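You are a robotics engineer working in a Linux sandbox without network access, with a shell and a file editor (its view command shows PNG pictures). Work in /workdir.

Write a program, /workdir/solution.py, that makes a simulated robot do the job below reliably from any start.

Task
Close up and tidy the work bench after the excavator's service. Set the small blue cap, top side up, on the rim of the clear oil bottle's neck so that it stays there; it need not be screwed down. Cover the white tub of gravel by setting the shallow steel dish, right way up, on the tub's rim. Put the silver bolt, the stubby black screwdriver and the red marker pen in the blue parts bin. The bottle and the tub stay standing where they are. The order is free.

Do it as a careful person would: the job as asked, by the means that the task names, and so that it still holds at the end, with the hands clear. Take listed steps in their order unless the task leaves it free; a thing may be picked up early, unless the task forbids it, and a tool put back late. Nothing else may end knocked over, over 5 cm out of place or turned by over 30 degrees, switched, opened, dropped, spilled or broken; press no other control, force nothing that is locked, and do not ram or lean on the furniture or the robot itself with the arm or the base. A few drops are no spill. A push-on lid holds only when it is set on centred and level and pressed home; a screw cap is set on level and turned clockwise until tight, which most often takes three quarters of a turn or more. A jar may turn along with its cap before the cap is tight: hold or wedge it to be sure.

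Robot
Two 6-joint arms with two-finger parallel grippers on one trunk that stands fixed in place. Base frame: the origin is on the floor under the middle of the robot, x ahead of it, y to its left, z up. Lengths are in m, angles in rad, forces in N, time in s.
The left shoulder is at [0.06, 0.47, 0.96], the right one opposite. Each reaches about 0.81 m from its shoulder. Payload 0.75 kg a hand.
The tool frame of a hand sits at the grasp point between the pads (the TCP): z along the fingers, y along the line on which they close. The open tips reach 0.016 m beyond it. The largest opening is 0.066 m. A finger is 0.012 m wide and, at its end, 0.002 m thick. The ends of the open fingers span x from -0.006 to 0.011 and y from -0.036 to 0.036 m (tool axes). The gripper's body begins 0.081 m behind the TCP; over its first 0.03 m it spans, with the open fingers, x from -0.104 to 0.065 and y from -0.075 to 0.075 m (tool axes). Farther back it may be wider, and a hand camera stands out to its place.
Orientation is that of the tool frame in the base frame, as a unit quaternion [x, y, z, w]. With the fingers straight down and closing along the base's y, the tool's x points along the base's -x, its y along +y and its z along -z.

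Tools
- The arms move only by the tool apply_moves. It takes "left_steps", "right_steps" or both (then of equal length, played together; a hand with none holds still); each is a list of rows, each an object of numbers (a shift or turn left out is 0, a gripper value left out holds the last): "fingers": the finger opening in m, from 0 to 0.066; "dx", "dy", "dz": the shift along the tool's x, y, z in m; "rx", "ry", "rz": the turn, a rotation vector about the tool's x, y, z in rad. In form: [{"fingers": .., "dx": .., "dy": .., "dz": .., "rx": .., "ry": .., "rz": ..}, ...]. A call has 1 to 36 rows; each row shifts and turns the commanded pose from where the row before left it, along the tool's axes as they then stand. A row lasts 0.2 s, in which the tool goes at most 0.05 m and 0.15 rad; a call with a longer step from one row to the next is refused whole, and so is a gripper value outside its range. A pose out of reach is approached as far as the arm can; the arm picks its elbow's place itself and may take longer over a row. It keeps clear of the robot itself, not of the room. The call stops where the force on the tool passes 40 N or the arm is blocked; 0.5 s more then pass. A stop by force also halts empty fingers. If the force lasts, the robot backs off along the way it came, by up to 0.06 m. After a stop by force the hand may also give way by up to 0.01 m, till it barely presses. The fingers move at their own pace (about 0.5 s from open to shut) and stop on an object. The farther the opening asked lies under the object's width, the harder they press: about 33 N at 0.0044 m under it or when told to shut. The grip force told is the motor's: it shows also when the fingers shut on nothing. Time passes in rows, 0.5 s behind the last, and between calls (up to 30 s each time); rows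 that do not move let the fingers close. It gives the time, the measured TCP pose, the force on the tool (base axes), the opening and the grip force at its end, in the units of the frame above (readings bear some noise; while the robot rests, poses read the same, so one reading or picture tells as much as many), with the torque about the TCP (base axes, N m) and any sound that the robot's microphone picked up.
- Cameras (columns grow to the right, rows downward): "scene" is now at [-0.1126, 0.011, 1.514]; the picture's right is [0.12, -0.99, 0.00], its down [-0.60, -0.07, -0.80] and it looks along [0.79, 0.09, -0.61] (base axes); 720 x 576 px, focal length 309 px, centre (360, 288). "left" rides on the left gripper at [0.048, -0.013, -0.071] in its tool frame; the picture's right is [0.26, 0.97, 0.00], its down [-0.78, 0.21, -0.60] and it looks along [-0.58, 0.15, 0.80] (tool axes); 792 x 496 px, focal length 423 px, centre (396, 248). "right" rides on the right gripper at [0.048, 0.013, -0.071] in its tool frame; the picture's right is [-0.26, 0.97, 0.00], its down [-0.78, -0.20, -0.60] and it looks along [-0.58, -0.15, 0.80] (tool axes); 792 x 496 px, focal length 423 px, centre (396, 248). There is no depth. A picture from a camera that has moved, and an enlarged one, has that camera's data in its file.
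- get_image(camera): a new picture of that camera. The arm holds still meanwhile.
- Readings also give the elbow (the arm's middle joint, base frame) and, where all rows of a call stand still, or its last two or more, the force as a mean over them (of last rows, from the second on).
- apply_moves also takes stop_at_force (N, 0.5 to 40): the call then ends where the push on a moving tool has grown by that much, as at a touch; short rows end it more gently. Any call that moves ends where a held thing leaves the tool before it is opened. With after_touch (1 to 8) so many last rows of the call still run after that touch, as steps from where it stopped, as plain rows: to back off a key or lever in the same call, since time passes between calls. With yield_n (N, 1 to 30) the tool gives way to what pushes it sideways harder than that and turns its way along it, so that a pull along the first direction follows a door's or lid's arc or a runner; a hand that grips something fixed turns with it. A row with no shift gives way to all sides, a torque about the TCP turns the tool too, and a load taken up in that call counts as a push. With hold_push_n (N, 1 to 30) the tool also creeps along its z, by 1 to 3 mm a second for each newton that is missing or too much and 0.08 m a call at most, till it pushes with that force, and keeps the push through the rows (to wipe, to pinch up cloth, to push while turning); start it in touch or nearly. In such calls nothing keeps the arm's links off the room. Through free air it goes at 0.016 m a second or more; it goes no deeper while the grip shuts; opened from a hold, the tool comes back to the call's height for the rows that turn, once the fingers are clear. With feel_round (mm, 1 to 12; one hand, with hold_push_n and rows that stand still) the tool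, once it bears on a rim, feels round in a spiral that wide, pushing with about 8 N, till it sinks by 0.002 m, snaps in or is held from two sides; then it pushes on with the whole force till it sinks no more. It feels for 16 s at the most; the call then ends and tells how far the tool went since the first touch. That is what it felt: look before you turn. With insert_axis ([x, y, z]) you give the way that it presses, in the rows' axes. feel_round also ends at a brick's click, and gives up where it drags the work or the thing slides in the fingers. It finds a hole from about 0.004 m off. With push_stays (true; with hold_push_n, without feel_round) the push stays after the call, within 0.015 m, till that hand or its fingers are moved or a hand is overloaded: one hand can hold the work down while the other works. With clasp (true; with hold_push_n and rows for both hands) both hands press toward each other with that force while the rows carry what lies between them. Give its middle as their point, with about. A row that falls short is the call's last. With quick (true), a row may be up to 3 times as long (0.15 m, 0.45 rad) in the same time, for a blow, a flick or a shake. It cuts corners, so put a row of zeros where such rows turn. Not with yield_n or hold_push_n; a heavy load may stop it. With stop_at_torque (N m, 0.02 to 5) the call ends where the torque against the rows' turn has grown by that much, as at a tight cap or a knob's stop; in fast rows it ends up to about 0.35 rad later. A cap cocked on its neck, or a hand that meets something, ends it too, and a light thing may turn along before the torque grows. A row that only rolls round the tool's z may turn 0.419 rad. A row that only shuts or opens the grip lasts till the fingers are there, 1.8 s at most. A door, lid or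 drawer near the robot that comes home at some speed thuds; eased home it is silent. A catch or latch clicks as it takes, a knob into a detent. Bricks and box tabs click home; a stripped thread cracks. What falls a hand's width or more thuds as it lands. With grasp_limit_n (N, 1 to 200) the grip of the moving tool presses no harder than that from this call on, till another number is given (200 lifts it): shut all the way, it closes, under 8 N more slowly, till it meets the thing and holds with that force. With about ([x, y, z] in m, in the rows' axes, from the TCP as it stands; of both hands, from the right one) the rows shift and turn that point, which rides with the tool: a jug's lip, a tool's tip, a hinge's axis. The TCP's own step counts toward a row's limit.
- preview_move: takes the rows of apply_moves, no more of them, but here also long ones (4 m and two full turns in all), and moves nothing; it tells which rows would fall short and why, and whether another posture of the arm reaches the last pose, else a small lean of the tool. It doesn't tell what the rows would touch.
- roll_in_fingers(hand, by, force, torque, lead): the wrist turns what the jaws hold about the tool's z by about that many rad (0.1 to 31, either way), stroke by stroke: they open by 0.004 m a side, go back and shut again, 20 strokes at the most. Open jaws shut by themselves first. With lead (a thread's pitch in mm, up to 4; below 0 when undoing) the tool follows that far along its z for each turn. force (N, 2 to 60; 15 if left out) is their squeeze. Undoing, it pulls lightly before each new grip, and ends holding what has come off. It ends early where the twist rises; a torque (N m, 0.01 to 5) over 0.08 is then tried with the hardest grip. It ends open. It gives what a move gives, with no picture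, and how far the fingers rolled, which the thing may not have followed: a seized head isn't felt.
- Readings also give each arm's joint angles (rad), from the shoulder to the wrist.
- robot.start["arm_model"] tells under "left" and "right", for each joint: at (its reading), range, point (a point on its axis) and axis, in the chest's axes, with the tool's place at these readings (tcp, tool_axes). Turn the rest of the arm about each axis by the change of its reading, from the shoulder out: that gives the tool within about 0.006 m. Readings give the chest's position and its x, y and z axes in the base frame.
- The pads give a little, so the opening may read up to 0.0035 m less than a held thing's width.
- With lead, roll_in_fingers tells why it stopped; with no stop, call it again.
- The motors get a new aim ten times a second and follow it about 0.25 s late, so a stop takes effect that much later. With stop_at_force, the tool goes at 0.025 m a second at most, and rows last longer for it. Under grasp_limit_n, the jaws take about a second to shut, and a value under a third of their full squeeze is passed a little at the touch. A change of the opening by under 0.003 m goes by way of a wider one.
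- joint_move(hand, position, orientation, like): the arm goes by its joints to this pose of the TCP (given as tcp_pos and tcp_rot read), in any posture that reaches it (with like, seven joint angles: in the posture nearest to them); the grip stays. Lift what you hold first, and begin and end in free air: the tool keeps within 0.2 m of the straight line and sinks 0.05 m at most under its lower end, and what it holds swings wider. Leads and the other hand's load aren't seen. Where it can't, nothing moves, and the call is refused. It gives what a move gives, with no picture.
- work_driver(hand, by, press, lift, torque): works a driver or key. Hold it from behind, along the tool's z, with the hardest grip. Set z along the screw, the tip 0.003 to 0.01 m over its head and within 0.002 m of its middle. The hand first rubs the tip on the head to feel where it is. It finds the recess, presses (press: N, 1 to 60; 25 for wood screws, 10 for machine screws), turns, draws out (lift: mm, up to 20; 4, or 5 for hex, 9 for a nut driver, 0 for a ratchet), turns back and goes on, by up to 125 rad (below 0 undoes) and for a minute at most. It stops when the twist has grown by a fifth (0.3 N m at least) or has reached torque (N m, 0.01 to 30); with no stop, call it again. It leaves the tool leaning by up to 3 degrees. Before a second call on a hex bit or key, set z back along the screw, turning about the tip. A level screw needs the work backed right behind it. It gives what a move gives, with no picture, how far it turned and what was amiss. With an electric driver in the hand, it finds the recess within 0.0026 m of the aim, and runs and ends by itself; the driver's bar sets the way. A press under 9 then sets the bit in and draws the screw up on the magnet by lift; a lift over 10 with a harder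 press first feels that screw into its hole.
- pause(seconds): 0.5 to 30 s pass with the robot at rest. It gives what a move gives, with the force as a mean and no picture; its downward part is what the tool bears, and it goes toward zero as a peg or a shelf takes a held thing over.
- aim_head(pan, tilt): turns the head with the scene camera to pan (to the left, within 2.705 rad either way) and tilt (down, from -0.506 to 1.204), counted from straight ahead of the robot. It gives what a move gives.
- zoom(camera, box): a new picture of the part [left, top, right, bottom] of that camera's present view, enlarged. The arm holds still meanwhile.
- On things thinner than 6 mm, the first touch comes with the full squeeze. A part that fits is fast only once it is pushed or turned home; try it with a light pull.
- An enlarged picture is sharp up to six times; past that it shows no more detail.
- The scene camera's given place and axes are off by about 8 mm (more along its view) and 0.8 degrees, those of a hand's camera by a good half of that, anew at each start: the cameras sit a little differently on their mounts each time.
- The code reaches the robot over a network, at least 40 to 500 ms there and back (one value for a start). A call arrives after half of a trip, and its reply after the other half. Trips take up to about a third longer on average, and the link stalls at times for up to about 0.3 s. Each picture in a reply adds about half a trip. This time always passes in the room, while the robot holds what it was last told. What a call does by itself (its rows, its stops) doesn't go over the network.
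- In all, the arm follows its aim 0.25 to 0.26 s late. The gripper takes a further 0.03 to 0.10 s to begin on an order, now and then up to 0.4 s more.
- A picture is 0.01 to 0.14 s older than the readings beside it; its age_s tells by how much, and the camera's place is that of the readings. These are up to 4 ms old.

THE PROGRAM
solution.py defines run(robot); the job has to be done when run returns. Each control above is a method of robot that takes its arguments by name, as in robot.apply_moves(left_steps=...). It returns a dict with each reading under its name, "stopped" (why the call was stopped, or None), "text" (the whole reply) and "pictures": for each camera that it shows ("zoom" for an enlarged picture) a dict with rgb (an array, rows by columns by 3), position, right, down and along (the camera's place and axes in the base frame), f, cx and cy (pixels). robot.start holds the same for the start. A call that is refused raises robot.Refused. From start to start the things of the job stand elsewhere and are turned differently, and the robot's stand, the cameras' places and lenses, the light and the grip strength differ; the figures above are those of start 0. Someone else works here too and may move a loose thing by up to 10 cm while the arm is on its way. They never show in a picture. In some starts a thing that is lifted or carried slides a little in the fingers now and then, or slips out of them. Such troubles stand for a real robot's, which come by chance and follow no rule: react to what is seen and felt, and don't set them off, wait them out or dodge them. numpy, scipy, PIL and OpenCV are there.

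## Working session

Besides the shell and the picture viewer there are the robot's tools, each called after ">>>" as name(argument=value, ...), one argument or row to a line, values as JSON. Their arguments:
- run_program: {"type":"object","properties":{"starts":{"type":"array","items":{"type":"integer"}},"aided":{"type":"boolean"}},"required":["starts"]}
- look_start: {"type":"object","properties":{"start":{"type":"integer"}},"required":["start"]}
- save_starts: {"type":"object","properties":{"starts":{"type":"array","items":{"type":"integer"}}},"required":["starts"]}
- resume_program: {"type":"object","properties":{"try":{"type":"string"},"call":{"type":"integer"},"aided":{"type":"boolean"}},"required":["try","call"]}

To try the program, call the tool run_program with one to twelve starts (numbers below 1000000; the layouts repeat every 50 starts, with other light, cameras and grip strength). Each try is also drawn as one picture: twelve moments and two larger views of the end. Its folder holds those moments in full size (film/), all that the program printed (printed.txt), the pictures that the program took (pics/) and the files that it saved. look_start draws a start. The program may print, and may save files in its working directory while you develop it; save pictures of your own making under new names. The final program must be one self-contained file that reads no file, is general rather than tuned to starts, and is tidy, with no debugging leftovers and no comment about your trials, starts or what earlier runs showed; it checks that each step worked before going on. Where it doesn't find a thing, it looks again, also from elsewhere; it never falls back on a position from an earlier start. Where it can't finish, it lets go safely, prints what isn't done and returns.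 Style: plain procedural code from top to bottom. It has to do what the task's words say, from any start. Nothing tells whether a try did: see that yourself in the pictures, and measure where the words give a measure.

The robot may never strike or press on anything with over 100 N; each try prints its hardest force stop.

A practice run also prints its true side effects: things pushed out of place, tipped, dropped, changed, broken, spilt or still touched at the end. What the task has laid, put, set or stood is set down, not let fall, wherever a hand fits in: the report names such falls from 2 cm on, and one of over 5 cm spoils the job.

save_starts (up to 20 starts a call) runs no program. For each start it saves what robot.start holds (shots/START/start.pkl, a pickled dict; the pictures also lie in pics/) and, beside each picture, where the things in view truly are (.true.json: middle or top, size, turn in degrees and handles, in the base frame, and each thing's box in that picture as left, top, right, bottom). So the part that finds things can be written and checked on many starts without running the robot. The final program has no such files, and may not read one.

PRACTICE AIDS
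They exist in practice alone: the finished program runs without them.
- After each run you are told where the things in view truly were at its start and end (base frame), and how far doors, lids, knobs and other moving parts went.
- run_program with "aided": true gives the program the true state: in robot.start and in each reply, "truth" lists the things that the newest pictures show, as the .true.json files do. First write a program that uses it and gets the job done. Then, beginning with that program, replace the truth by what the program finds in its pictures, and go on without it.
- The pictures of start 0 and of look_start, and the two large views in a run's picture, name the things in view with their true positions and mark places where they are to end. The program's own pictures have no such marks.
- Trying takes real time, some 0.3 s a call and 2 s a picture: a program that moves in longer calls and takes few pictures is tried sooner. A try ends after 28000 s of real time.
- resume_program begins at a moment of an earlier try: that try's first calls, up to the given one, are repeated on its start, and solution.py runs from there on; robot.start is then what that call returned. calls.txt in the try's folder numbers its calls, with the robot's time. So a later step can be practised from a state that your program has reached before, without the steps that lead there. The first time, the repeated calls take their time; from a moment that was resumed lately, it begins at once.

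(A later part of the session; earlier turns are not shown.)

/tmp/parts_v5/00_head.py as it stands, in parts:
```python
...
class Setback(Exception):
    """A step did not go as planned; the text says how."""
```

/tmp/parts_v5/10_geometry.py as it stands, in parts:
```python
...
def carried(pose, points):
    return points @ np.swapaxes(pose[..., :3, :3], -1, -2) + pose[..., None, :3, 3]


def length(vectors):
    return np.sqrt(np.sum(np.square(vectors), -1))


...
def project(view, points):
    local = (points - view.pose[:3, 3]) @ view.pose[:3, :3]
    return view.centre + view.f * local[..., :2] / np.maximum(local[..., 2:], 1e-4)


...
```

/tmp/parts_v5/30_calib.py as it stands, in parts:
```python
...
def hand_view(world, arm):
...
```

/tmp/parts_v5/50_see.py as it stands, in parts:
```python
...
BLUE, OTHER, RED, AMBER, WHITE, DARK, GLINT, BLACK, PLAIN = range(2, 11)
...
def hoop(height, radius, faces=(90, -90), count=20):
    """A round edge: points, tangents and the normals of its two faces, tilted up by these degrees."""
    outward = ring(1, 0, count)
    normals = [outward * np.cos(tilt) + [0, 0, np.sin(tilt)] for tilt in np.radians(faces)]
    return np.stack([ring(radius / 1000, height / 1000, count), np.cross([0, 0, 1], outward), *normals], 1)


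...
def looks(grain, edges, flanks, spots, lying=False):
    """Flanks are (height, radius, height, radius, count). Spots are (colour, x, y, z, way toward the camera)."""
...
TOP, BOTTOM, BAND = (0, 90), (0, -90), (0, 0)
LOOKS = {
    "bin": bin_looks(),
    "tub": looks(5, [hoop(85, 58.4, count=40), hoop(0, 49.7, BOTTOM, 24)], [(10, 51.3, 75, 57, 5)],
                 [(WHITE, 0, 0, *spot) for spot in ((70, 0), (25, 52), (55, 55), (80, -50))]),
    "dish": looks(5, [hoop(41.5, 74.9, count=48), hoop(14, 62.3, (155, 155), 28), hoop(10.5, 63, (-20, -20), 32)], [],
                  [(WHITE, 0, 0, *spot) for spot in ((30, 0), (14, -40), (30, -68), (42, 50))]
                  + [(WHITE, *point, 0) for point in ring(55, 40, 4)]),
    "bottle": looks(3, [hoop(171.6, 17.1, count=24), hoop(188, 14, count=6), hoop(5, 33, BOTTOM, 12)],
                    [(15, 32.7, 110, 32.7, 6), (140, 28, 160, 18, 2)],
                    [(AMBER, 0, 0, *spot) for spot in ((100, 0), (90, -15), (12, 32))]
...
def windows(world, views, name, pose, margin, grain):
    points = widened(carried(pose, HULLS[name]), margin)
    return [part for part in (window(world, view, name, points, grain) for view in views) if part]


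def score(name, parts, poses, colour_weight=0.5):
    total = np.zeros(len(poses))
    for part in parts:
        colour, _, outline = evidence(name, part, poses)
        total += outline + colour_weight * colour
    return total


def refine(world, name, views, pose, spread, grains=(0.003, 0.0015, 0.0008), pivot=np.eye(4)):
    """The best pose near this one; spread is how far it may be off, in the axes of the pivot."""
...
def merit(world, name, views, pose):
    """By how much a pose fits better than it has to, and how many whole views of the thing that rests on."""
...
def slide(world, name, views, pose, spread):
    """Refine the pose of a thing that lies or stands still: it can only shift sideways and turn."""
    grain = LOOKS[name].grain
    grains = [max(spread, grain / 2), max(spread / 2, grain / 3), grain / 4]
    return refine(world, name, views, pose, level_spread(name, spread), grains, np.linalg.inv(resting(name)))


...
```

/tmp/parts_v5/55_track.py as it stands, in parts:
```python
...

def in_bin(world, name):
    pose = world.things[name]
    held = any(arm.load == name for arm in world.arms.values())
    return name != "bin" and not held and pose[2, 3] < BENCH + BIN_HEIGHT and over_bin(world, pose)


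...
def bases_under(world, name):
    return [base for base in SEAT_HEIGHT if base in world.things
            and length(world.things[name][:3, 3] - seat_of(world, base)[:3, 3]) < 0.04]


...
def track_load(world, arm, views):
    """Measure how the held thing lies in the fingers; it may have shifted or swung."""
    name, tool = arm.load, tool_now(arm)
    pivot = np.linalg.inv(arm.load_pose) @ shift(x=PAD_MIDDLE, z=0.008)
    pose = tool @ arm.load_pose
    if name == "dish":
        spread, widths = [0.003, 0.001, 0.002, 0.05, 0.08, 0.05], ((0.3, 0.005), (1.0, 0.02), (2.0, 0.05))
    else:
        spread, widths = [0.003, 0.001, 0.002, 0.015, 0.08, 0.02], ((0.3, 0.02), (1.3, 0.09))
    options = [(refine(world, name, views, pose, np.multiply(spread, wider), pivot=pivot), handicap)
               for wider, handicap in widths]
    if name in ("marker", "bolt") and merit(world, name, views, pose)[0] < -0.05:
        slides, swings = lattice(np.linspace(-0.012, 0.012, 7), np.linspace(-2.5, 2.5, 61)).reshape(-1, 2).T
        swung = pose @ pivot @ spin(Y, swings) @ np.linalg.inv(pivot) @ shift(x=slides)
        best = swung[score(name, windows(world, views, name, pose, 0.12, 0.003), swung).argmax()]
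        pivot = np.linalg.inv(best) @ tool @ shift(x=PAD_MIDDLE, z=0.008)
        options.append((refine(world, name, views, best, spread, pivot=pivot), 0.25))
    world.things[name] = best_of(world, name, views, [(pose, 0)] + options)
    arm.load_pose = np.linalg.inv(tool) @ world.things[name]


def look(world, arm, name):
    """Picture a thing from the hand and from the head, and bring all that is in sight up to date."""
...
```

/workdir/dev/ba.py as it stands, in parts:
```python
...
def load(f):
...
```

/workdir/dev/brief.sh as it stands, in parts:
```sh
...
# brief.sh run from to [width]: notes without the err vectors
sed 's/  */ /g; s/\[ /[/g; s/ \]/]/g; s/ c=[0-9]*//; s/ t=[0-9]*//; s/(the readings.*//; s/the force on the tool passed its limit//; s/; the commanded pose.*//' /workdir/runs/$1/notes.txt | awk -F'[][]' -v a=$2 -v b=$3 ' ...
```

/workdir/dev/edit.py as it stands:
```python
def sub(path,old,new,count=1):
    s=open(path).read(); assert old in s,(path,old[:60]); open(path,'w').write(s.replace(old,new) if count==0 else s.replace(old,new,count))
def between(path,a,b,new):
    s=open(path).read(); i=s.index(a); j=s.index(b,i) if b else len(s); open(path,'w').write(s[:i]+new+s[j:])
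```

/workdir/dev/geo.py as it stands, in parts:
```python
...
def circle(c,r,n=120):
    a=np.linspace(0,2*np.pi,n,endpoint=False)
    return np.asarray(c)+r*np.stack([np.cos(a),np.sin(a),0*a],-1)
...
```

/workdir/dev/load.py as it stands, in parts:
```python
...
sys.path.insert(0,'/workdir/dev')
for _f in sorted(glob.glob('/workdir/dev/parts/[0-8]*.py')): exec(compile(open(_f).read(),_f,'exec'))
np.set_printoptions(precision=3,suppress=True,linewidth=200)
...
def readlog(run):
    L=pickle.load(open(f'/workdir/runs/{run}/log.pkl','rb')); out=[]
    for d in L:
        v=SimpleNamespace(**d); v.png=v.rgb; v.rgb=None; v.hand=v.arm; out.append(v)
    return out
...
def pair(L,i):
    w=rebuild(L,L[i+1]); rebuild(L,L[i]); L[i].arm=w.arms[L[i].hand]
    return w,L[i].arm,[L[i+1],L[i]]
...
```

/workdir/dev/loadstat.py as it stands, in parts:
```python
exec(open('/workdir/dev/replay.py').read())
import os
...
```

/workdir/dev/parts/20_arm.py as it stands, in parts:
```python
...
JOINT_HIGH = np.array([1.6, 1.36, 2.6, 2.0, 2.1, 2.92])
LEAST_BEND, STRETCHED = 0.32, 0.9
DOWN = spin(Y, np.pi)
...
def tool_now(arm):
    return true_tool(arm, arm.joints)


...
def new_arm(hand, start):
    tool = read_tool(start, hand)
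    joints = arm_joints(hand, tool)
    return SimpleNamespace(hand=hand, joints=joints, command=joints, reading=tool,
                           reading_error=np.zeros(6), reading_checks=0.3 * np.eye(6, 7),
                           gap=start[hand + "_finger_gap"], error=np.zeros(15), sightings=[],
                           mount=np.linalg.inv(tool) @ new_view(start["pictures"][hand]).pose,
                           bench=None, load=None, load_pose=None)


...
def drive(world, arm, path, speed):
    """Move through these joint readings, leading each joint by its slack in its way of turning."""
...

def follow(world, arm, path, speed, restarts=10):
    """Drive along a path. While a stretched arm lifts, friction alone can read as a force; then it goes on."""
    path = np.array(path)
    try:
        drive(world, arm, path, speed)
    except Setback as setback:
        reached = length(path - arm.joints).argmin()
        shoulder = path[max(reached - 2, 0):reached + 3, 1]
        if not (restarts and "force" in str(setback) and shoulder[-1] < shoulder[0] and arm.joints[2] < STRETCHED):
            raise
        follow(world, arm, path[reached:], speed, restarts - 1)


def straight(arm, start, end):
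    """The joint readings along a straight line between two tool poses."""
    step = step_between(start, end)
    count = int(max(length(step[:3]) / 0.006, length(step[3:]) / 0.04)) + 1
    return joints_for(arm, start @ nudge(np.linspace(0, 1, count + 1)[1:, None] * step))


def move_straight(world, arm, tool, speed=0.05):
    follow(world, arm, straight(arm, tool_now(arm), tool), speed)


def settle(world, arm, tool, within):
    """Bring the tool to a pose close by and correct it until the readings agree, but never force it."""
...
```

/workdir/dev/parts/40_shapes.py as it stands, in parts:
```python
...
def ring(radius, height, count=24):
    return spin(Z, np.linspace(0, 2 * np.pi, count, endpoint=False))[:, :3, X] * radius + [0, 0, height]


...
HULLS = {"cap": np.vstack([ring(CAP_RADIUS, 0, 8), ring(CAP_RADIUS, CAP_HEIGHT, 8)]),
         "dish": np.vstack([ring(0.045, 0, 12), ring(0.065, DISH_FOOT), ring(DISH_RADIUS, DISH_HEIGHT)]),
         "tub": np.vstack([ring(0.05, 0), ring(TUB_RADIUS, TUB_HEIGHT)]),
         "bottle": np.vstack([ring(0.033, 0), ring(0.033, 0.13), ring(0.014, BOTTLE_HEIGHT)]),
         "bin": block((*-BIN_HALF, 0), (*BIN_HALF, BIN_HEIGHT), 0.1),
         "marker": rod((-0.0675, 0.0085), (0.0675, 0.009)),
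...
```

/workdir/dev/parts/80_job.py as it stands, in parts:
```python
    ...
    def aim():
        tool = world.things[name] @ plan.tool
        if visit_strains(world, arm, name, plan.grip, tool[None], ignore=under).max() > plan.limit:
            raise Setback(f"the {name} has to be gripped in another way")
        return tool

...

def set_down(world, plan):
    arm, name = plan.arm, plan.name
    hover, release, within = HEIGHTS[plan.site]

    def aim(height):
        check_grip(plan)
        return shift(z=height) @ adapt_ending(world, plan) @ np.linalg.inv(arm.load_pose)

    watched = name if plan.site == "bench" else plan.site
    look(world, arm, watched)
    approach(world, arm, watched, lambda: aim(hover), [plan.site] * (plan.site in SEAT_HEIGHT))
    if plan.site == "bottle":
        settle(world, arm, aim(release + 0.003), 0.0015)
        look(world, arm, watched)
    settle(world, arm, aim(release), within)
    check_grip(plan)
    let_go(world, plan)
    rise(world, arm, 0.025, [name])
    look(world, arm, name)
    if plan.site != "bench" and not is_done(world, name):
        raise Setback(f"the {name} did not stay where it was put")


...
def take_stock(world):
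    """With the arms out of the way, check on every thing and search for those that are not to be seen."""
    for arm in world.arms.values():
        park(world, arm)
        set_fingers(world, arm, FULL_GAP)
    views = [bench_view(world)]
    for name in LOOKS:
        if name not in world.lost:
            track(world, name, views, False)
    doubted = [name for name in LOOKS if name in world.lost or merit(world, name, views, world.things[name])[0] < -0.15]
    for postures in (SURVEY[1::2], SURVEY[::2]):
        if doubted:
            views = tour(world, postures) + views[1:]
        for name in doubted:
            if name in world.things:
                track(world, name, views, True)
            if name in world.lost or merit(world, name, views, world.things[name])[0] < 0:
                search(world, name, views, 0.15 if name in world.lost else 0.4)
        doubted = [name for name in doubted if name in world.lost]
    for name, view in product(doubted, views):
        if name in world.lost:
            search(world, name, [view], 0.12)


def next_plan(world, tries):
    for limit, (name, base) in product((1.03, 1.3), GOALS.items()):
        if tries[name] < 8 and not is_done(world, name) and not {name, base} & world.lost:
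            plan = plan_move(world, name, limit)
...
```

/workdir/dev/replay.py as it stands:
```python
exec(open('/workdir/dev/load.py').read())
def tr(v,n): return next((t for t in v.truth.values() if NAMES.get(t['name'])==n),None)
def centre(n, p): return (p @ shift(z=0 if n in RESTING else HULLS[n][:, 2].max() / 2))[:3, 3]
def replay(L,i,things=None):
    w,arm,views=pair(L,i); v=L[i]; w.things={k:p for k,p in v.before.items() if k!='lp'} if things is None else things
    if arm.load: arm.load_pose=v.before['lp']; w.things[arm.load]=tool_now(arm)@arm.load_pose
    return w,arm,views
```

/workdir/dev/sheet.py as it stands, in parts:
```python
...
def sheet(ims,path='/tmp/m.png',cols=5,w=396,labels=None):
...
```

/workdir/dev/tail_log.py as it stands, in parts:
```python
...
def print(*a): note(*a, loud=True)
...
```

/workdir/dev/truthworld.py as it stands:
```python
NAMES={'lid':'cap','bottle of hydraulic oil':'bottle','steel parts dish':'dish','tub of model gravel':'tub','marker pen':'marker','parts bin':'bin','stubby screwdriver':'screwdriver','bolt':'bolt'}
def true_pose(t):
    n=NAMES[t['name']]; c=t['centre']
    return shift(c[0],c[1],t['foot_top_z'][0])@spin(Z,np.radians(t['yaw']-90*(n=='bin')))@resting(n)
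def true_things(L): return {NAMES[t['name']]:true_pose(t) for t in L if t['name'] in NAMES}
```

```bash
cd /workdir/dev; cat > /tmp/e2.py <<'EOF'
import sys; sys.path.insert(0,'/workdir/dev')
from edit import *
P='/workdir/dev/parts/'
between(P+'55_track.py','''    if name == "dish":
        spread, widths''','''    if name in ("marker", "bolt") and merit''','''    spread = np.array([0.003, 0.001, 0.002, 0.05, 0.08, 0.05] if name == "dish" else [0.003, 0.001, 0.002, 0.015, 0.08, 0.02])
    options = [(refine(world, name, views, pose, spread * np.repeat([shifted, turned], 3), pivot=pivot), handicap)
               for shifted, turned, handicap in SLIDES.get(name, [(0.3, 0.3, 0.02), (1.3, 1.3, 0.09)])]
''')
sub(P+'55_track.py','''def in_bin(world, name):''','''# How far a held thing may have shifted and turned, as shares of the usual, and by how much better that has to fit.
SLIDES = {"dish": [(0.3, 0.3, 0.005), (1.0, 1.0, 0.02), (2.0, 2.0, 0.05)],
          "cap": [(0.3, 0.15, 0.02), (1.3, 0.15, 0.05), (1.3, 1.3, 0.2)]}


def in_bin(world, name):''')
EOF
cat edit.py; python /tmp/e2.py; sed -n '/^def track_load/,/^def look/p' parts/55_track.py
cat > /tmp/t3.py <<'EOF'
exec(open('/workdir/dev/replay.py').read())
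import os
for run in [os.path.basename(p) for pat in sys.argv[1:] for p in sorted(glob.glob('/workdir/runs/'+pat))]:
    L=readlog(run); lp=None
    for i,v in enumerate(L[:-1]):
        if not v.hand or v.tag in('survey','stock'): continue
        if v.arms[v.hand]['load']=='cap' and v.before.get('lp') is not None:
            w,arm,views=replay(L,i)
            if lp is not None: arm.load_pose=lp
            w.things['cap']=tool_now(arm)@arm.load_pose
            track_load(w,arm,views); lp=arm.load_pose
            last=not(i+2<len(L) and L[i+2].hand and L[i+2].arms[v.hand]['load']=='cap')
            if last and bases_under(w,'cap'):
                e0=centre('bottle',v.things['bottle'])-tr(v,'bottle')['centre']
                print(run,i,*['%.1f %.1f %.1f %.0f'%(*(centre('cap',p)-tr(v,'cap')['centre']-e0)*1000,np.degrees(np.arccos(p[2,2]))) for p in (v.things['cap'],w.things['cap'])],tr(v,'cap')['tilt'],flush=True)
        else: lp=None
EOF
(python /tmp/t3.py '025*' '026*' > /tmp/a.txt & python /tmp/t3.py '027*' '028*' '030*' > /tmp/b.txt; wait); cat /tmp/a.txt /tmp/b.txt > /tmp/c.txt; python - <<'EOF'
import numpy as np
R=[l.split() for l in open('/tmp/c.txt')]; A=np.array([r[2:] for r in R],float)
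o,n=np.hypot(A[:,0],A[:,1]),np.hypot(A[:,4],A[:,5])
print(len(A),'old rms %.2f new %.2f'%(np.sqrt((o**2).mean()),np.sqrt((n**2).mean())),'mean',A.mean(0).round(2))
for r,a,b in zip(R,o,n):
    if max(a,b)>1.5 or abs(float(r[9])-float(r[10]))>3: print(*r,'%.1f -> %.1f'%(a,b))
EOF
```

```text
def sub(path,old,new,count=1):
    s=open(path).read(); assert old in s,(path,old[:60]); open(path,'w').write(s.replace(old,new) if count==0 else s.replace(old,new,count))
def between(path,a,b,new):
    s=open(path).read(); i=s.index(a); j=s.index(b,i) if b else len(s); open(path,'w').write(s[:i]+new+s[j:])
def track_load(world, arm, views):
    """Measure how the held thing lies in the fingers; it may have shifted or swung."""
    name, tool = arm.load, tool_now(arm)
    pivot = np.linalg.inv(arm.load_pose) @ shift(x=PAD_MIDDLE, z=0.008)
    pose = tool @ arm.load_pose
    spread = np.array([0.003, 0.001, 0.002, 0.05, 0.08, 0.05] if name == "dish" else [0.003, 0.001, 0.002, 0.015, 0.08, 0.02])
    options = [(refine(world, name, views, pose, spread * np.repeat([shifted, turned], 3), pivot=pivot), handicap)
               for shifted, turned, handicap in SLIDES.get(name, [(0.3, 0.3, 0.02), (1.3, 1.3, 0.09)])]
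    if name in ("marker", "bolt") and merit(world, name, views, pose)[0] < -0.05:
        slides, swings = lattice(np.linspace(-0.012, 0.012, 7), np.linspace(-2.5, 2.5, 61)).reshape(-1, 2).T
        swung = pose @ pivot @ spin(Y, swings) @ np.linalg.inv(pivot) @ shift(x=slides)
        best = swung[score(name, windows(world, views, name, pose, 0.12, 0.003), swung).argmax()]
        pivot = np.linalg.inv(best) @ tool @ shift(x=PAD_MIDDLE, z=0.008)
        options.append((refine(world, name, views, best, spread, pivot=pivot), 0.25))
    world.things[name] = best_of(world, name, views, [(pose, 0)] + options)
    arm.load_pose = np.linalg.inv(tool) @ world.things[name]


def look(world, arm, name):
58 old rms 1.28 new 1.04 mean [ 0.43 -0.11  0.02  1.72  0.29 -0.18  0.29  1.9   2.28]
026_start70 87 1.9 0.9 0.9 17 0.3 -0.3 -0.4 1 1 2.1 -> 0.4
027_start80 97 0.6 -3.1 0.6 1 0.4 -2.5 0.5 2 4 3.2 -> 2.5
027_start84 99 1.5 -0.5 -0.8 0 1.0 0.2 0.1 12 12 1.6 -> 1.0
028_start138 185 2.1 0.2 -0.3 0 2.4 0.3 -0.4 0 1 2.1 -> 2.4
030_start138 103 1.3 0.5 -1.1 0 1.9 0.4 -1.3 0 0 1.4 -> 1.9
030_start188 127 1.8 0.9 -0.9 0 1.7 0.8 -0.9 0 1 2.0 -> 1.9
030_start188 139 4.0 1.6 -6.6 12 0.4 0.6 -0.7 1 0 4.3 -> 0.7
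030_start88 141 1.5 -0.7 -0.1 0 1.0 -0.2 -0.0 1 1 1.7 -> 1.0
030_start88 155 3.1 1.4 -5.4 10 -0.5 0.3 0.0 0 1 3.4 -> 0.6
030_start88 167 -1.0 -2.4 0.8 51 -1.2 -3.8 3.1 42 44 2.6 -> 4.0
```

```bash
cd /workdir/dev; cat > /tmp/t4.py <<'EOF'
exec(open('/workdir/dev/replay.py').read())
ims=[];lab=[]
for run,i in (('028_start138',185),('030_start188',127)):
    L=readlog(run); w,arm,views=pair(L,i)
    for v in views:
        P=np.vstack([carried(w.things['cap'],HULLS['cap']),carried(w.things['bottle'],ring(0.018,0.168))]); px=project(v,P)
        c=(px.min(0)+px.max(0))/2; n=int(np.ptp(px,axis=0).max()*1.15); k=470/n
        M=np.array([[k,0,235-k*c[0]],[0,k,235-k*c[1]]]); im=cv2.warpAffine(v.rgb,M,(470,470),flags=cv2.INTER_CUBIC)
        im=(255*(im/255.)**0.7).astype('u1')
        for nm,r,h in (('cap',0.0166,0.0157),('cap',0.0165,0),('bottle',0.0171,0.1716),('bottle',0.014,0.188)):
            for p in project(v,carried(w.things[nm],ring(r,h,28)))*k+M[:,2]: cv2.circle(im,tuple(map(int,np.round(p*16))),18,(0,255,0) if nm=='cap' else (255,0,0),-1,cv2.LINE_AA,4)
        ims.append(im); lab.append(run[4:]+' %.2f'%length(v.pose[:3,3]-w.things['cap'][:3,3]))
        d=w.things['cap'][:3,3]-v.pose[:3,3]; print(run,d, np.degrees(np.arcsin(d[2]/length(d))))
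sheet(ims,cols=4,w=470,labels=lab)
EOF
python /tmp/t4.py
```

```text
028_start138 [ 0.786 -0.29  -0.408] -25.961906483343487
028_start138 [ 0.074  0.005 -0.034] -24.510956571565092
030_start188 [ 0.78  -0.291 -0.408] -26.092101066781442
030_start188 [ 0.089  0.012 -0.04 ] -24.044034852093656
```

View /tmp/m.png

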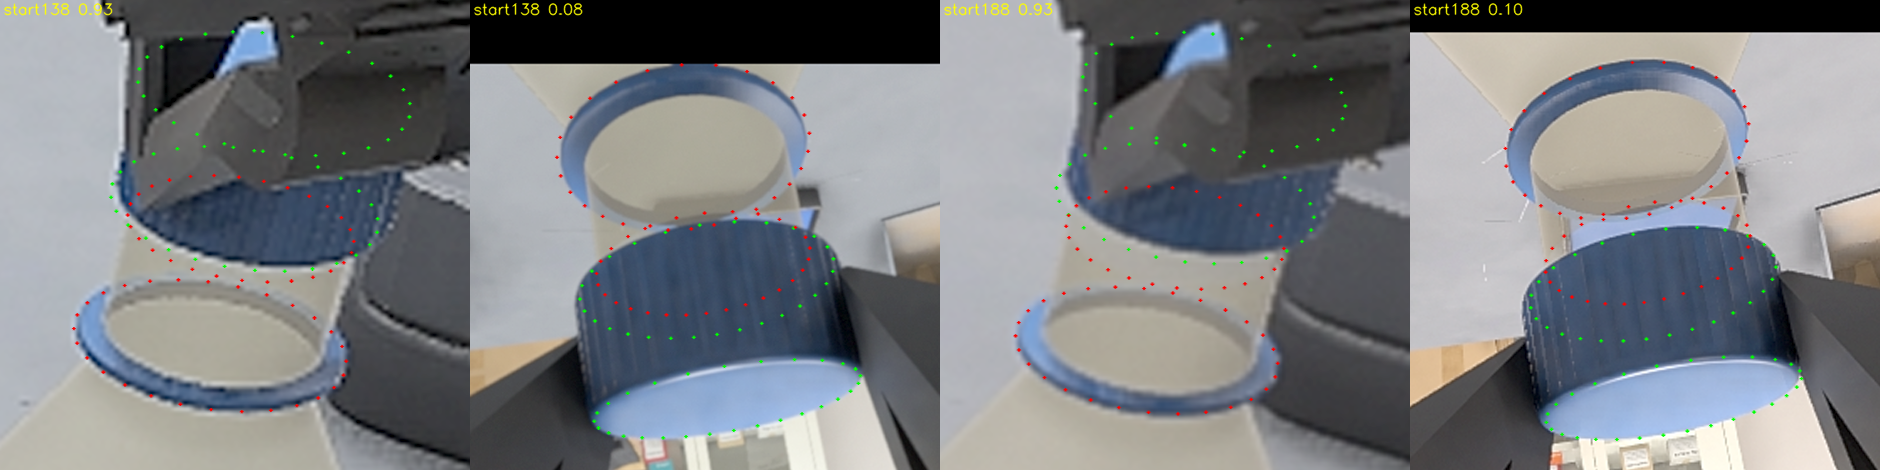

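```bash
cd /workdir/dev; cat > /tmp/t5.py <<'EOF'
exec(open('/workdir/dev/replay.py').read())
import os
out=[]
for run in [os.path.basename(p) for pat in sys.argv[2:] for p in sorted(glob.glob('/workdir/runs/'+pat))]:
    L=readlog(run); lp=None
    for i,v in enumerate(L[:-1]):
        if not v.hand or v.tag in('survey','stock'): continue
        if v.arms[v.hand]['load']=='cap' and v.before.get('lp') is not None:
            w,arm,views=replay(L,i)
            if lp is not None: arm.load_pose=lp
            w.things['cap']=tool_now(arm)@arm.load_pose
            track_load(w,arm,views); lp=arm.load_pose
            last=not(i+2<len(L) and L[i+2].hand and L[i+2].arms[v.hand]['load']=='cap')
            if last and bases_under(w,'cap'):
                w.things['bottle']=v.things['bottle']
                for x in views: x.png=None
                out.append((run,i,w,views,np.subtract(tr(v,'cap')['centre'],tr(v,'bottle')['centre']),tr(v,'cap')['tilt']))
        else: lp=None
pickle.dump(out,open(sys.argv[1],'wb'))
EOF
(python /tmp/t5.py /tmp/necka.pkl '025*' '026*' & python /tmp/t5.py /tmp/neckb.pkl '027*' '028*' '030*'; wait); ls -la /tmp/neck?.pkl
cat > /tmp/t6.py <<'EOF'
exec(open('/workdir/dev/replay.py').read())
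D=pickle.load(open('/tmp/necka.pkl','rb'))+pickle.load(open('/tmp/neckb.pkl','rb')); D=[d for d in D if d[5]<30]
fine=(0.0008,0.0005,0.0003)
def both(w,V,sb,sc,g=fine):
    b=refine(w,'bottle',V,w.things['bottle'],sb,g) if sb else w.things['bottle']
    c=refine(w,'cap',V,w.things['cap'],sc,g) if sc else w.things['cap']
    return c,b
S=[.001,.001,.001,0,0,0]; C=[.0007,.0007,.0007,0,0,0]
VAR={'now':lambda w,V:both(w,V,0,0),'b both':lambda w,V:both(w,V,S,0),'b hand':lambda w,V:both(w,V[1:],S,0),'bc both':lambda w,V:both(w,V,S,C),'bc hand':lambda w,V:both(w,V[1:],S,C)}
R={}
for k,f in VAR.items():
    R[k]=np.array([(lambda c,b:(centre('cap',c)-centre('bottle',b)-d[4])*1000)(*f(d[2],d[3])) for d in D])
    e=length(R[k][:,:2]); print(k,'rms %.2f'%np.sqrt((e**2).mean()),'mean',R[k].mean(0).round(2),'worst',np.sort(e)[-5:].round(1),flush=True)
for j,d in enumerate(D):
    if max(length(R[k][j,:2]) for k in R)>1.7: print(d[0],d[1],'share %.1f'%merit(d[2],'bottle',d[3][1:],d[2].things['bottle'])[1],*[R[k][j].round(1) for k in R])
EOF
python /tmp/t6.py
```

```text
-rw-r--r-- 1 agent agent 60899114 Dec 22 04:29 /tmp/necka.pkl
-rw-r--r-- 1 agent agent 80383752 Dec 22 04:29 /tmp/neckb.pkl
now rms 0.91 mean [ 0.31 -0.11  0.24] worst [1.3 1.9 1.9 2.4 2.6]
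b both rms 0.95 mean [ 0.34 -0.08  0.46] worst [1.7 1.8 1.9 2.2 2.4]
b hand rms 1.22 mean [0.41 0.   0.26] worst [2.3 2.4 2.5 3.  3.4]
bc both rms 0.87 mean [ 0.24 -0.13  0.35] worst [1.6 1.6 1.6 1.7 2.2]
bc hand rms 1.14 mean [ 0.28 -0.03  0.07] worst [2.1 2.2 2.5 2.8 2.9]
025_start51 85 share 0.0 [ 0.1 -0.3  0.2] [-0.7  0.5  1.8] [ 2.2 -0.4  0.1] [ 0.1 -0.1  1.4] [ 2.2 -0.5 -0.2]
025_start64 83 share 0.1 [ 0.1 -0.9  1.1] [ 0.4 -0.8  0.7] [-0.1 -2.5  0.8] [ 0.4 -1.   1.4] [ 0.2 -2.9  2.4]
025_start66 99 share 0.0 [-0.7 -0.6  0.6] [ 0.1 -0.8  0.5] [-2.  -1.   0.7] [ 0.  -0.8  0.3] [-2.   0.2  0.2]
026_start74 87 share 0.0 [ 1.2 -0.3 -0.6] [ 1.  -0.3 -0.7] [ 2.9  1.9 -1.2] [ 0.9 -0.4 -0.2] [ 1.5  1.5 -0.2]
027_start67 97 share 0.0 [ 0.2 -0.4  0.3] [ 0.1 -0.   0.7] [2.1 0.1 0.1] [-0.2  0.   0.7] [ 1.8  0.3 -0.8]
027_start69 85 share 0.0 [ 0.1 -0.8  0.8] [ 0.7 -0.9  0.5] [ 3.  -0.2  0.7] [ 0.5 -1.1  0.8] [ 2.8 -0.4  1.2]
027_start80 97 share 0.2 [ 0.4 -2.5  0.5] [-0.  -2.4  0.8] [ 0.9 -2.1  0.6] [ 0.  -1.6  0.6] [ 0.7 -0.5 -0.9]
027_start85 85 share 0.0 [ 0.9 -0.2  0.3] [ 0.9 -0.   0.5] [2.3 0.4 0.1] [ 1.   0.1 -0. ] [2.5 0.1 0.7]
028_start138 185 share 0.5 [ 2.4  0.3 -0.4] [ 2.1  0.4 -0.4] [1.7 0.2 0. ] [ 2.2  0.4 -0.5] [ 1.6  0.3 -0.2]
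028_start88 177 share 0.5 [0.7 0.1 0.5] [ 1.9 -0.   0.3] [ 1.3 -0.1  0.8] [ 1.6  0.6 -0.2] [0.9 0.6 0.5]
030_start138 103 share 0.4 [ 1.9  0.4 -1.3] [ 1.1  0.4 -0.7] [ 0.6  0.1 -0.5] [ 1.3  0.3 -0.9] [ 1.1  0.4 -1. ]
030_start188 127 share 0.6 [ 1.7  0.8 -0.9] [ 1.6  0.9 -0.6] [0.9 0.8 0. ] [ 1.6  0.3 -0.8] [ 1.   0.4 -0.3]
030_start83 107 share 0.1 [-0.1 -0.2  0.1] [ 0.  -0.3  0.3] [-0.  -0.3  0.1] [-0.4  0.   0.4] [-0.8 -1.9  0.7]
030_start88 141 share 0.5 [ 1.  -0.2 -0. ] [ 1.7 -0.2 -0.3] [ 1.2 -0.3  0.3] [ 1.6 -0.2 -0.5] [ 1.1 -0.1  0.1]
```

```bash
cd /workdir/dev; cat > /tmp/t7.py <<'EOF'
exec(open('/workdir/dev/replay.py').read())
D=pickle.load(open('/tmp/necka.pkl','rb'))+pickle.load(open('/tmp/neckb.pkl','rb')); D=[d for d in D if d[5]<30]
fine=(0.0008,0.0005,0.0003)
def both(w,V,sb,sc,g=fine):
    b=refine(w,'bottle',V,w.things['bottle'],sb,g) if sb else w.things['bottle']
    c=refine(w,'cap',V,w.things['cap'],sc,g) if sc else w.things['cap']
    return c,b
S=[.001,.001,.001,0,0,0]; C=[.0007,.0007,.0007,0,0,0]
good=np.array([merit(d[2],'bottle',d[3][1:],d[2].things['bottle'])[1]>0.33 for d in D]); print(good.sum())
for r,lo,hi in eval(sys.argv[1]):
    LOOKS['bottle']=looks(3, [hoop(hi, r, TOP, 24), hoop(lo, r, BOTTOM, 24), hoop(188, 14, count=6), hoop(5, 33, BOTTOM, 12)],
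                    [(15, 32.7, 110, 32.7, 6), (140, 28, 160, 18, 2)],
                    [(AMBER, 0, 0, *spot) for spot in ((100, 0), (90, -15), (12, 32))]
                    + [(BLUE, 0, 0, 171, 16), (BLUE, 0, 0, 171, 15)]) if lo else LOOKS['bottle']
    for k,f in {'flat':lambda w,V:both(w,V,S[:2]+[0]*4,0),'bc both':lambda w,V:both(w,V,S,C),'b hand':lambda w,V:both(w,V[1:],S,0)}.items():
        DD=[d for d,g in zip(D,good) if g or k!='b hand']; P=[f(d[2],d[3]) for d in DD]
        R=np.array([(centre('cap',c)-centre('bottle',b)-d[4])*1000 for (c,b),d in zip(P,DD)]); e=length(R[:,:2])
        G=R if k=='b hand' else R[good]
        sc=np.mean([score('bottle',windows(d[2],d[3][1:] if k=='b hand' else d[3],'bottle',b,0.005,0.0004),b[None],0)[0] for (c,b),d in zip(P,DD)])
        print(r,lo,hi,k,'rms %.2f'%np.sqrt((e**2).mean()),'mean',R.mean(0).round(2),'worst',np.sort(e)[-4:].round(1),'good mean',G.mean(0).round(1),'rms %.2f'%np.sqrt((G[:,:2]**2).sum(1).mean()),'score %.3f'%sc,flush=True)
EOF
(python /tmp/t7.py '[(0,0,0),(17,170.5,172.5)]' > /tmp/a.txt & python /tmp/t7.py '[(17,170,173),(17,171,172.5)]' > /tmp/b.txt; wait); cat /tmp/a.txt /tmp/b.txt
```

```text
22
0 0 0 flat rms 0.98 mean [ 0.5  -0.17  0.24] worst [2.  2.2 2.2 2.5] good mean [ 0.6 -0.   0.1] rms 1.06 score 0.310
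0 0 0 bc both rms 0.86 mean [ 0.27 -0.12  0.34] worst [1.6 1.6 1.7 2.2] good mean [0.4 0.  0.1] rms 0.97 score 0.338
0 0 0 b hand rms 0.85 mean [0.37 0.05 0.25] worst [1.3 1.3 1.7 1.9] good mean [0.4 0.1 0.3] rms 0.85 score 0.149
17 170.5 172.5 flat rms 0.84 mean [0.12 0.   0.24] worst [1.5 1.5 2.1 2.3] good mean [0.4 0.1 0.1] rms 0.84 score 0.256
17 170.5 172.5 bc both rms 0.89 mean [ 0.14 -0.1  -0.1 ] worst [1.8 1.9 1.9 2.2] good mean [ 0.4  0.  -0.4] rms 0.90 score 0.274
17 170.5 172.5 b hand rms 0.53 mean [0.06 0.   0.25] worst [0.7 0.7 0.8 0.9] good mean [0.1 0.  0.2] rms 0.53 score 0.170
22
17 170 173 flat rms 1.23 mean [-0.19  0.16  0.24] worst [2.4 2.6 2.9 3.6] good mean [0.3 0.2 0.1] rms 1.18 score 0.202
17 170 173 bc both rms 0.91 mean [ 0.08 -0.06 -0.86] worst [1.8 1.9 2.1 2.2] good mean [ 0.4  0.  -1.2] rms 0.91 score 0.242
17 170 173 b hand rms 0.86 mean [0.31 0.03 0.36] worst [1.2 1.5 1.6 2.2] good mean [0.3 0.  0.4] rms 0.86 score 0.151
17 171 172.5 flat rms 0.85 mean [ 0.38 -0.11  0.24] worst [1.7 1.7 2.  2.5] good mean [0.5 0.  0.1] rms 0.89 score 0.290
17 171 172.5 bc both rms 0.80 mean [ 0.19 -0.11  0.26] worst [1.4 1.6 1.9 1.9] good mean [0.3 0.  0. ] rms 0.78 score 0.312
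17 171 172.5 b hand rms 0.54 mean [0.13 0.01 0.33] worst [0.8 0.8 0.9 0.9] good mean [0.1 0.  0.3] rms 0.54 score 0.186
```

```bash
cd /workdir/dev; cat > /tmp/e3.py <<'EOF'
import sys; sys.path.insert(0,'/workdir/dev')
from edit import *
P='/workdir/dev/parts/'
sub(P+'50_see.py','''    "bottle": looks(3, [hoop(171.6, 17.1, count=24), hoop(188, 14, count=6), hoop(5, 33, BOTTOM, 12)],
''','''    "bottle": looks(3, [hoop(172.5, 17, TOP, 24), hoop(170.9, 17, BOTTOM, 24), hoop(188, 14, count=6),
                        hoop(5, 33, BOTTOM, 12)],
''')
between(P+'20_arm.py','def follow(world, arm, path, speed, restarts','def straight(','''def stairs(start, path):
    """The same way in small steps, in which shoulder and elbow of a stretched arm take turns."""
    steps = []
    for before, after in zip([start, *path], path):
        if before[2] < STRETCHED and np.prod((after - before)[1:3]) < 0:
            steps.append((before + after) / 2)
            steps[-1][1:3] = np.minimum(before, after)[1:3] - 0.002
        steps.append(after)
    return steps


def follow(world, arm, path, speed):
    """Drive along a path. When shoulder and elbow of a stretched arm turn against each other, their friction
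    alone can read as a force that stops it. Such a stiff arm goes by stairs from then on."""
    if arm.stiff and min(joints[2] for joints in [arm.joints, *path]) < STRETCHED:
        path, speed = stairs(arm.joints, path), min(speed, 0.06)
    try:
        drive(world, arm, path, speed)
    except Setback as setback:
        if arm.stiff or arm.joints[2] > STRETCHED or "force" not in str(setback):
            raise
        arm.stiff = True
        follow(world, arm, path[length(np.array(path) - arm.joints).argmin():], speed)


''')
sub(P+'20_arm.py','LEAST_BEND, STRETCHED = 0.32, 0.9','LEAST_BEND, STRETCHED = 0.32, 0.8')
sub(P+'20_arm.py','bench=None, load=None, load_pose=None)','bench=None, load=None, load_pose=None, stiff=False)')
sub(P+'55_track.py','''    if name in world.lost:
        raise Setback(f"the {name} is not where it was expected")
''','''    if name in world.lost:
        raise Setback(f"the {name} is not where it was expected")
    if name == "bottle" and bases_under(world, "cap") and merit(world, name, [hand], world.things[name])[1] > 0.33:
        # With cap and neck in one picture, the errors of the camera's place drop out.
        world.things[name] = refine(world, name, [hand], world.things[name], [0.001] * 3 + [0] * 3,
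                                    (0.0008, 0.0005, 0.0003))
''')
sub(P+'80_job.py','''def set_down(world, plan):''','''def line_up(world, arm, tool):
    """Bring the tool exactly over a pose, or a little under it. A picture's data tell its place most finely."""
    for attempt in range(12):
        move_straight(world, arm, tool)
        hand_view(world, arm)
        miss = (tool_now(arm) - tool)[:3, 3]
        if length(miss[:2]) < 0.0006 + 0.0001 * attempt and -0.005 < miss[Z] < 0.002:
            return
    raise Setback(f"the {arm.hand} hand does not come to rest over its aim")


def set_down(world, plan):''')
sub(P+'80_job.py','''        look(world, arm, watched)
    settle(world, arm, aim(release), within)
''','''        look(world, arm, watched)
        line_up(world, arm, aim(release))
    else:
        settle(world, arm, aim(release), within)
''')
EOF
python /tmp/e3.py
cat > /tmp/t8.py <<'EOF'
exec(open('/workdir/dev/replay.py').read())
D=pickle.load(open('/tmp/necka.pkl','rb'))+pickle.load(open('/tmp/neckb.pkl','rb')); D=[d for d in D if d[5]<30]
rows=[]
for d in D:
    w,V=d[2],d[3]; c=w.things['cap']; b0=slide(w,'bottle',V,w.things['bottle'],0.001); b=refine(w,'bottle',V[1:],b0,[.001]*3+[0]*3,(0.0008,0.0005,0.0003))
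    m=merit(w,'bottle',V[1:],b0)
    rows.append((m[1],m[0],*[length((centre('cap',c)-centre('bottle',p)-d[4])[:2])*1000 for p in (b0,b)],merit(w,'bottle',V[:1],b0)[0]))
R=np.array(sorted(rows)); np.set_printoptions(precision=2)
for k in range(0,len(R),6): print(R[k:k+6,0],'both',R[k:k+6,2].round(1),'hand',R[k:k+6,3].round(1))
print('scene merit',R[:,4].min(),R[:,4].mean())
EOF
python /tmp/t8.py; cat find2.py | head -30
```

```text
[0. 0. 0. 0. 0. 0.] both [0.6 0.8 0.8 0.9 0.9 1. ] hand [1.1 1.8 0.8 1.3 2.9 2.1]
[0. 0. 0. 0. 0. 0.] both [1.2 1.2 1.4 1.4 1.1 0.8] hand [2.4 1.5 2.3 2.2 1.4 2.5]
[0.   0.03 0.03 0.06 0.07 0.09] both [1.5 1.  0.3 0.5 0.6 0.3] hand [1.3 1.5 1.  0.8 0.7 0.2]
[0.1  0.18 0.19 0.23 0.25 0.31] both [0.7 0.2 0.8 2.5 0.4 0.8] hand [0.6 0.2 0.9 2.  0.2 0.9]
[0.31 0.34 0.36 0.36 0.38 0.38] both [0.2 0.4 0.9 0.3 0.6 0.5] hand [0.4 0.5 1.  0.4 0.8 0.6]
[0.38 0.39 0.39 0.4  0.41 0.44] both [1.  0.5 0.2 1.6 0.2 0.1] hand [1.  0.5 0.5 0.9 0.7 0.5]
[0.45 0.45 0.46 0.47 0.47 0.47] both [0.6 0.2 0.3 2.  0.4 0.9] hand [0.6 0.4 0.6 0.3 0.6 0.4]
[0.5  0.52 0.53 0.55 0.55 0.55] both [0.7 0.2 1.3 2.  1.2 0.3] hand [0.6 0.1 0.3 0.8 0.5 0.3]
[0.57 0.58 0.59 0.59 0.59 0.6 ] both [0.3 0.8 0.6 0.2 0.3 0.5] hand [0.2 0.9 0.6 0.5 0.3 0.6]
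[0.6  0.62 0.64] both [0.6 0.8 2.3] hand [0.2 0.7 0.8]
scene merit 0.15019308319315314 0.277178605371653
exec(open('/workdir/dev/replay.py').read())
import os
runs=[os.path.basename(p) for p in sorted(glob.glob('/workdir/runs/'+sys.argv[1]))]
for r in runs[int(sys.argv[2])::2]:
    L=readlog(r); V=[v for v in L if v.tag=='survey']; V=V[-1:]+V[:-1] if V[0].hand else V
    w=rebuild(L,V[0]); w.things={}; w.lost=set(LOOKS); line=r[4:]; E={}
    for v in V[1:]:
        post={h:(a['joints'],a['gap']) for h,a in v.arms.items()}; img(v); v.arm=w.arms[v.hand]; v.postures=post; v.bench=None
    for n in LOOKS:
        search(w,n,V)
        if n in w.lost: line+=f' |{n[:4]} LOST'; continue
        m,s=merit(w,n,V,w.things[n]); t=tr(V[0],n); E[n]=(centre(n,w.things[n])-t['centre'])[:2]*1000 if t else np.full(2,np.nan)
        line+=f' |{n[:4]} {m/s:.2f} {merit(w,n,V[:1],w.things[n])[0]:5.2f}'
    mid=np.nanmedian(list(E.values()),0); print(line,' err',np.array([length(e-mid) for e in E.values()]).round(0),flush=True)
```

```bash
cd /workdir/dev; ls; wc -l parts/*.py; cat build.sh; ls /workdir; ls /workdir/runs 2>/dev/null | tail -20
```

```text
aligned.pkl
anchor.py
anchor2.py
ba.pkl
ba.py
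ba2.pkl
binview.py
brief.sh
build.sh
cache1.py
capstat.py
chk0.py
collect.py
edit.py
errmodel.py
final.py
find1.py
find2.py
fit1.py
fit2.py
fit3.py
fit4.py
fit5.py
geo.py
griptest.py
handgrid.py
kin.py
lag.py
layouts.py
load.py
loadstat.py
loadtest.py
loc1.py
look1.py
maskview.py
ortho1.py
ov.py
parts
plantest.py
probe_state.pkl
profiles.py
reg.py
replay.py
rng.sh
routetest.py
sheet.py
show.sh
stress.py
survey_design.py
tail_capx.py
tail_force.py
tail_lag.py
tail_log.py
tail_probe.py
tail_survey.py
tail_truth.py
tips0.py
truthworld.py
   24 parts/00_head.py
   79 parts/10_geometry.py
  171 parts/20_arm.py
  188 parts/30_calib.py
  132 parts/40_shapes.py
  290 parts/50_see.py
  133 parts/55_track.py
  228 parts/60_plan.py
  109 parts/70_move.py
  234 parts/80_job.py
 1588 total
#!/bin/bash
# usage: build.sh [tail]
cd /workdir/dev
if [ -n "$1" ]; then cat parts/*.py truthworld.py tail_$1.py > ../solution.py; else cat parts/*.py > ../solution.py; fi
python -m py_compile ../solution.py && wc -l ../solution.py; rm -rf ../__pycache__
dev
pics
runs
shots
solution.py
start0
027_start88
028_start102
028_start119
028_start133
028_start138
028_start52
028_start69
028_start88
028_start89
029_start138
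030_start138
030_start188
030_start56
030_start61
030_start73
030_start77
030_start83
030_start88
032_start88
033_start88
```

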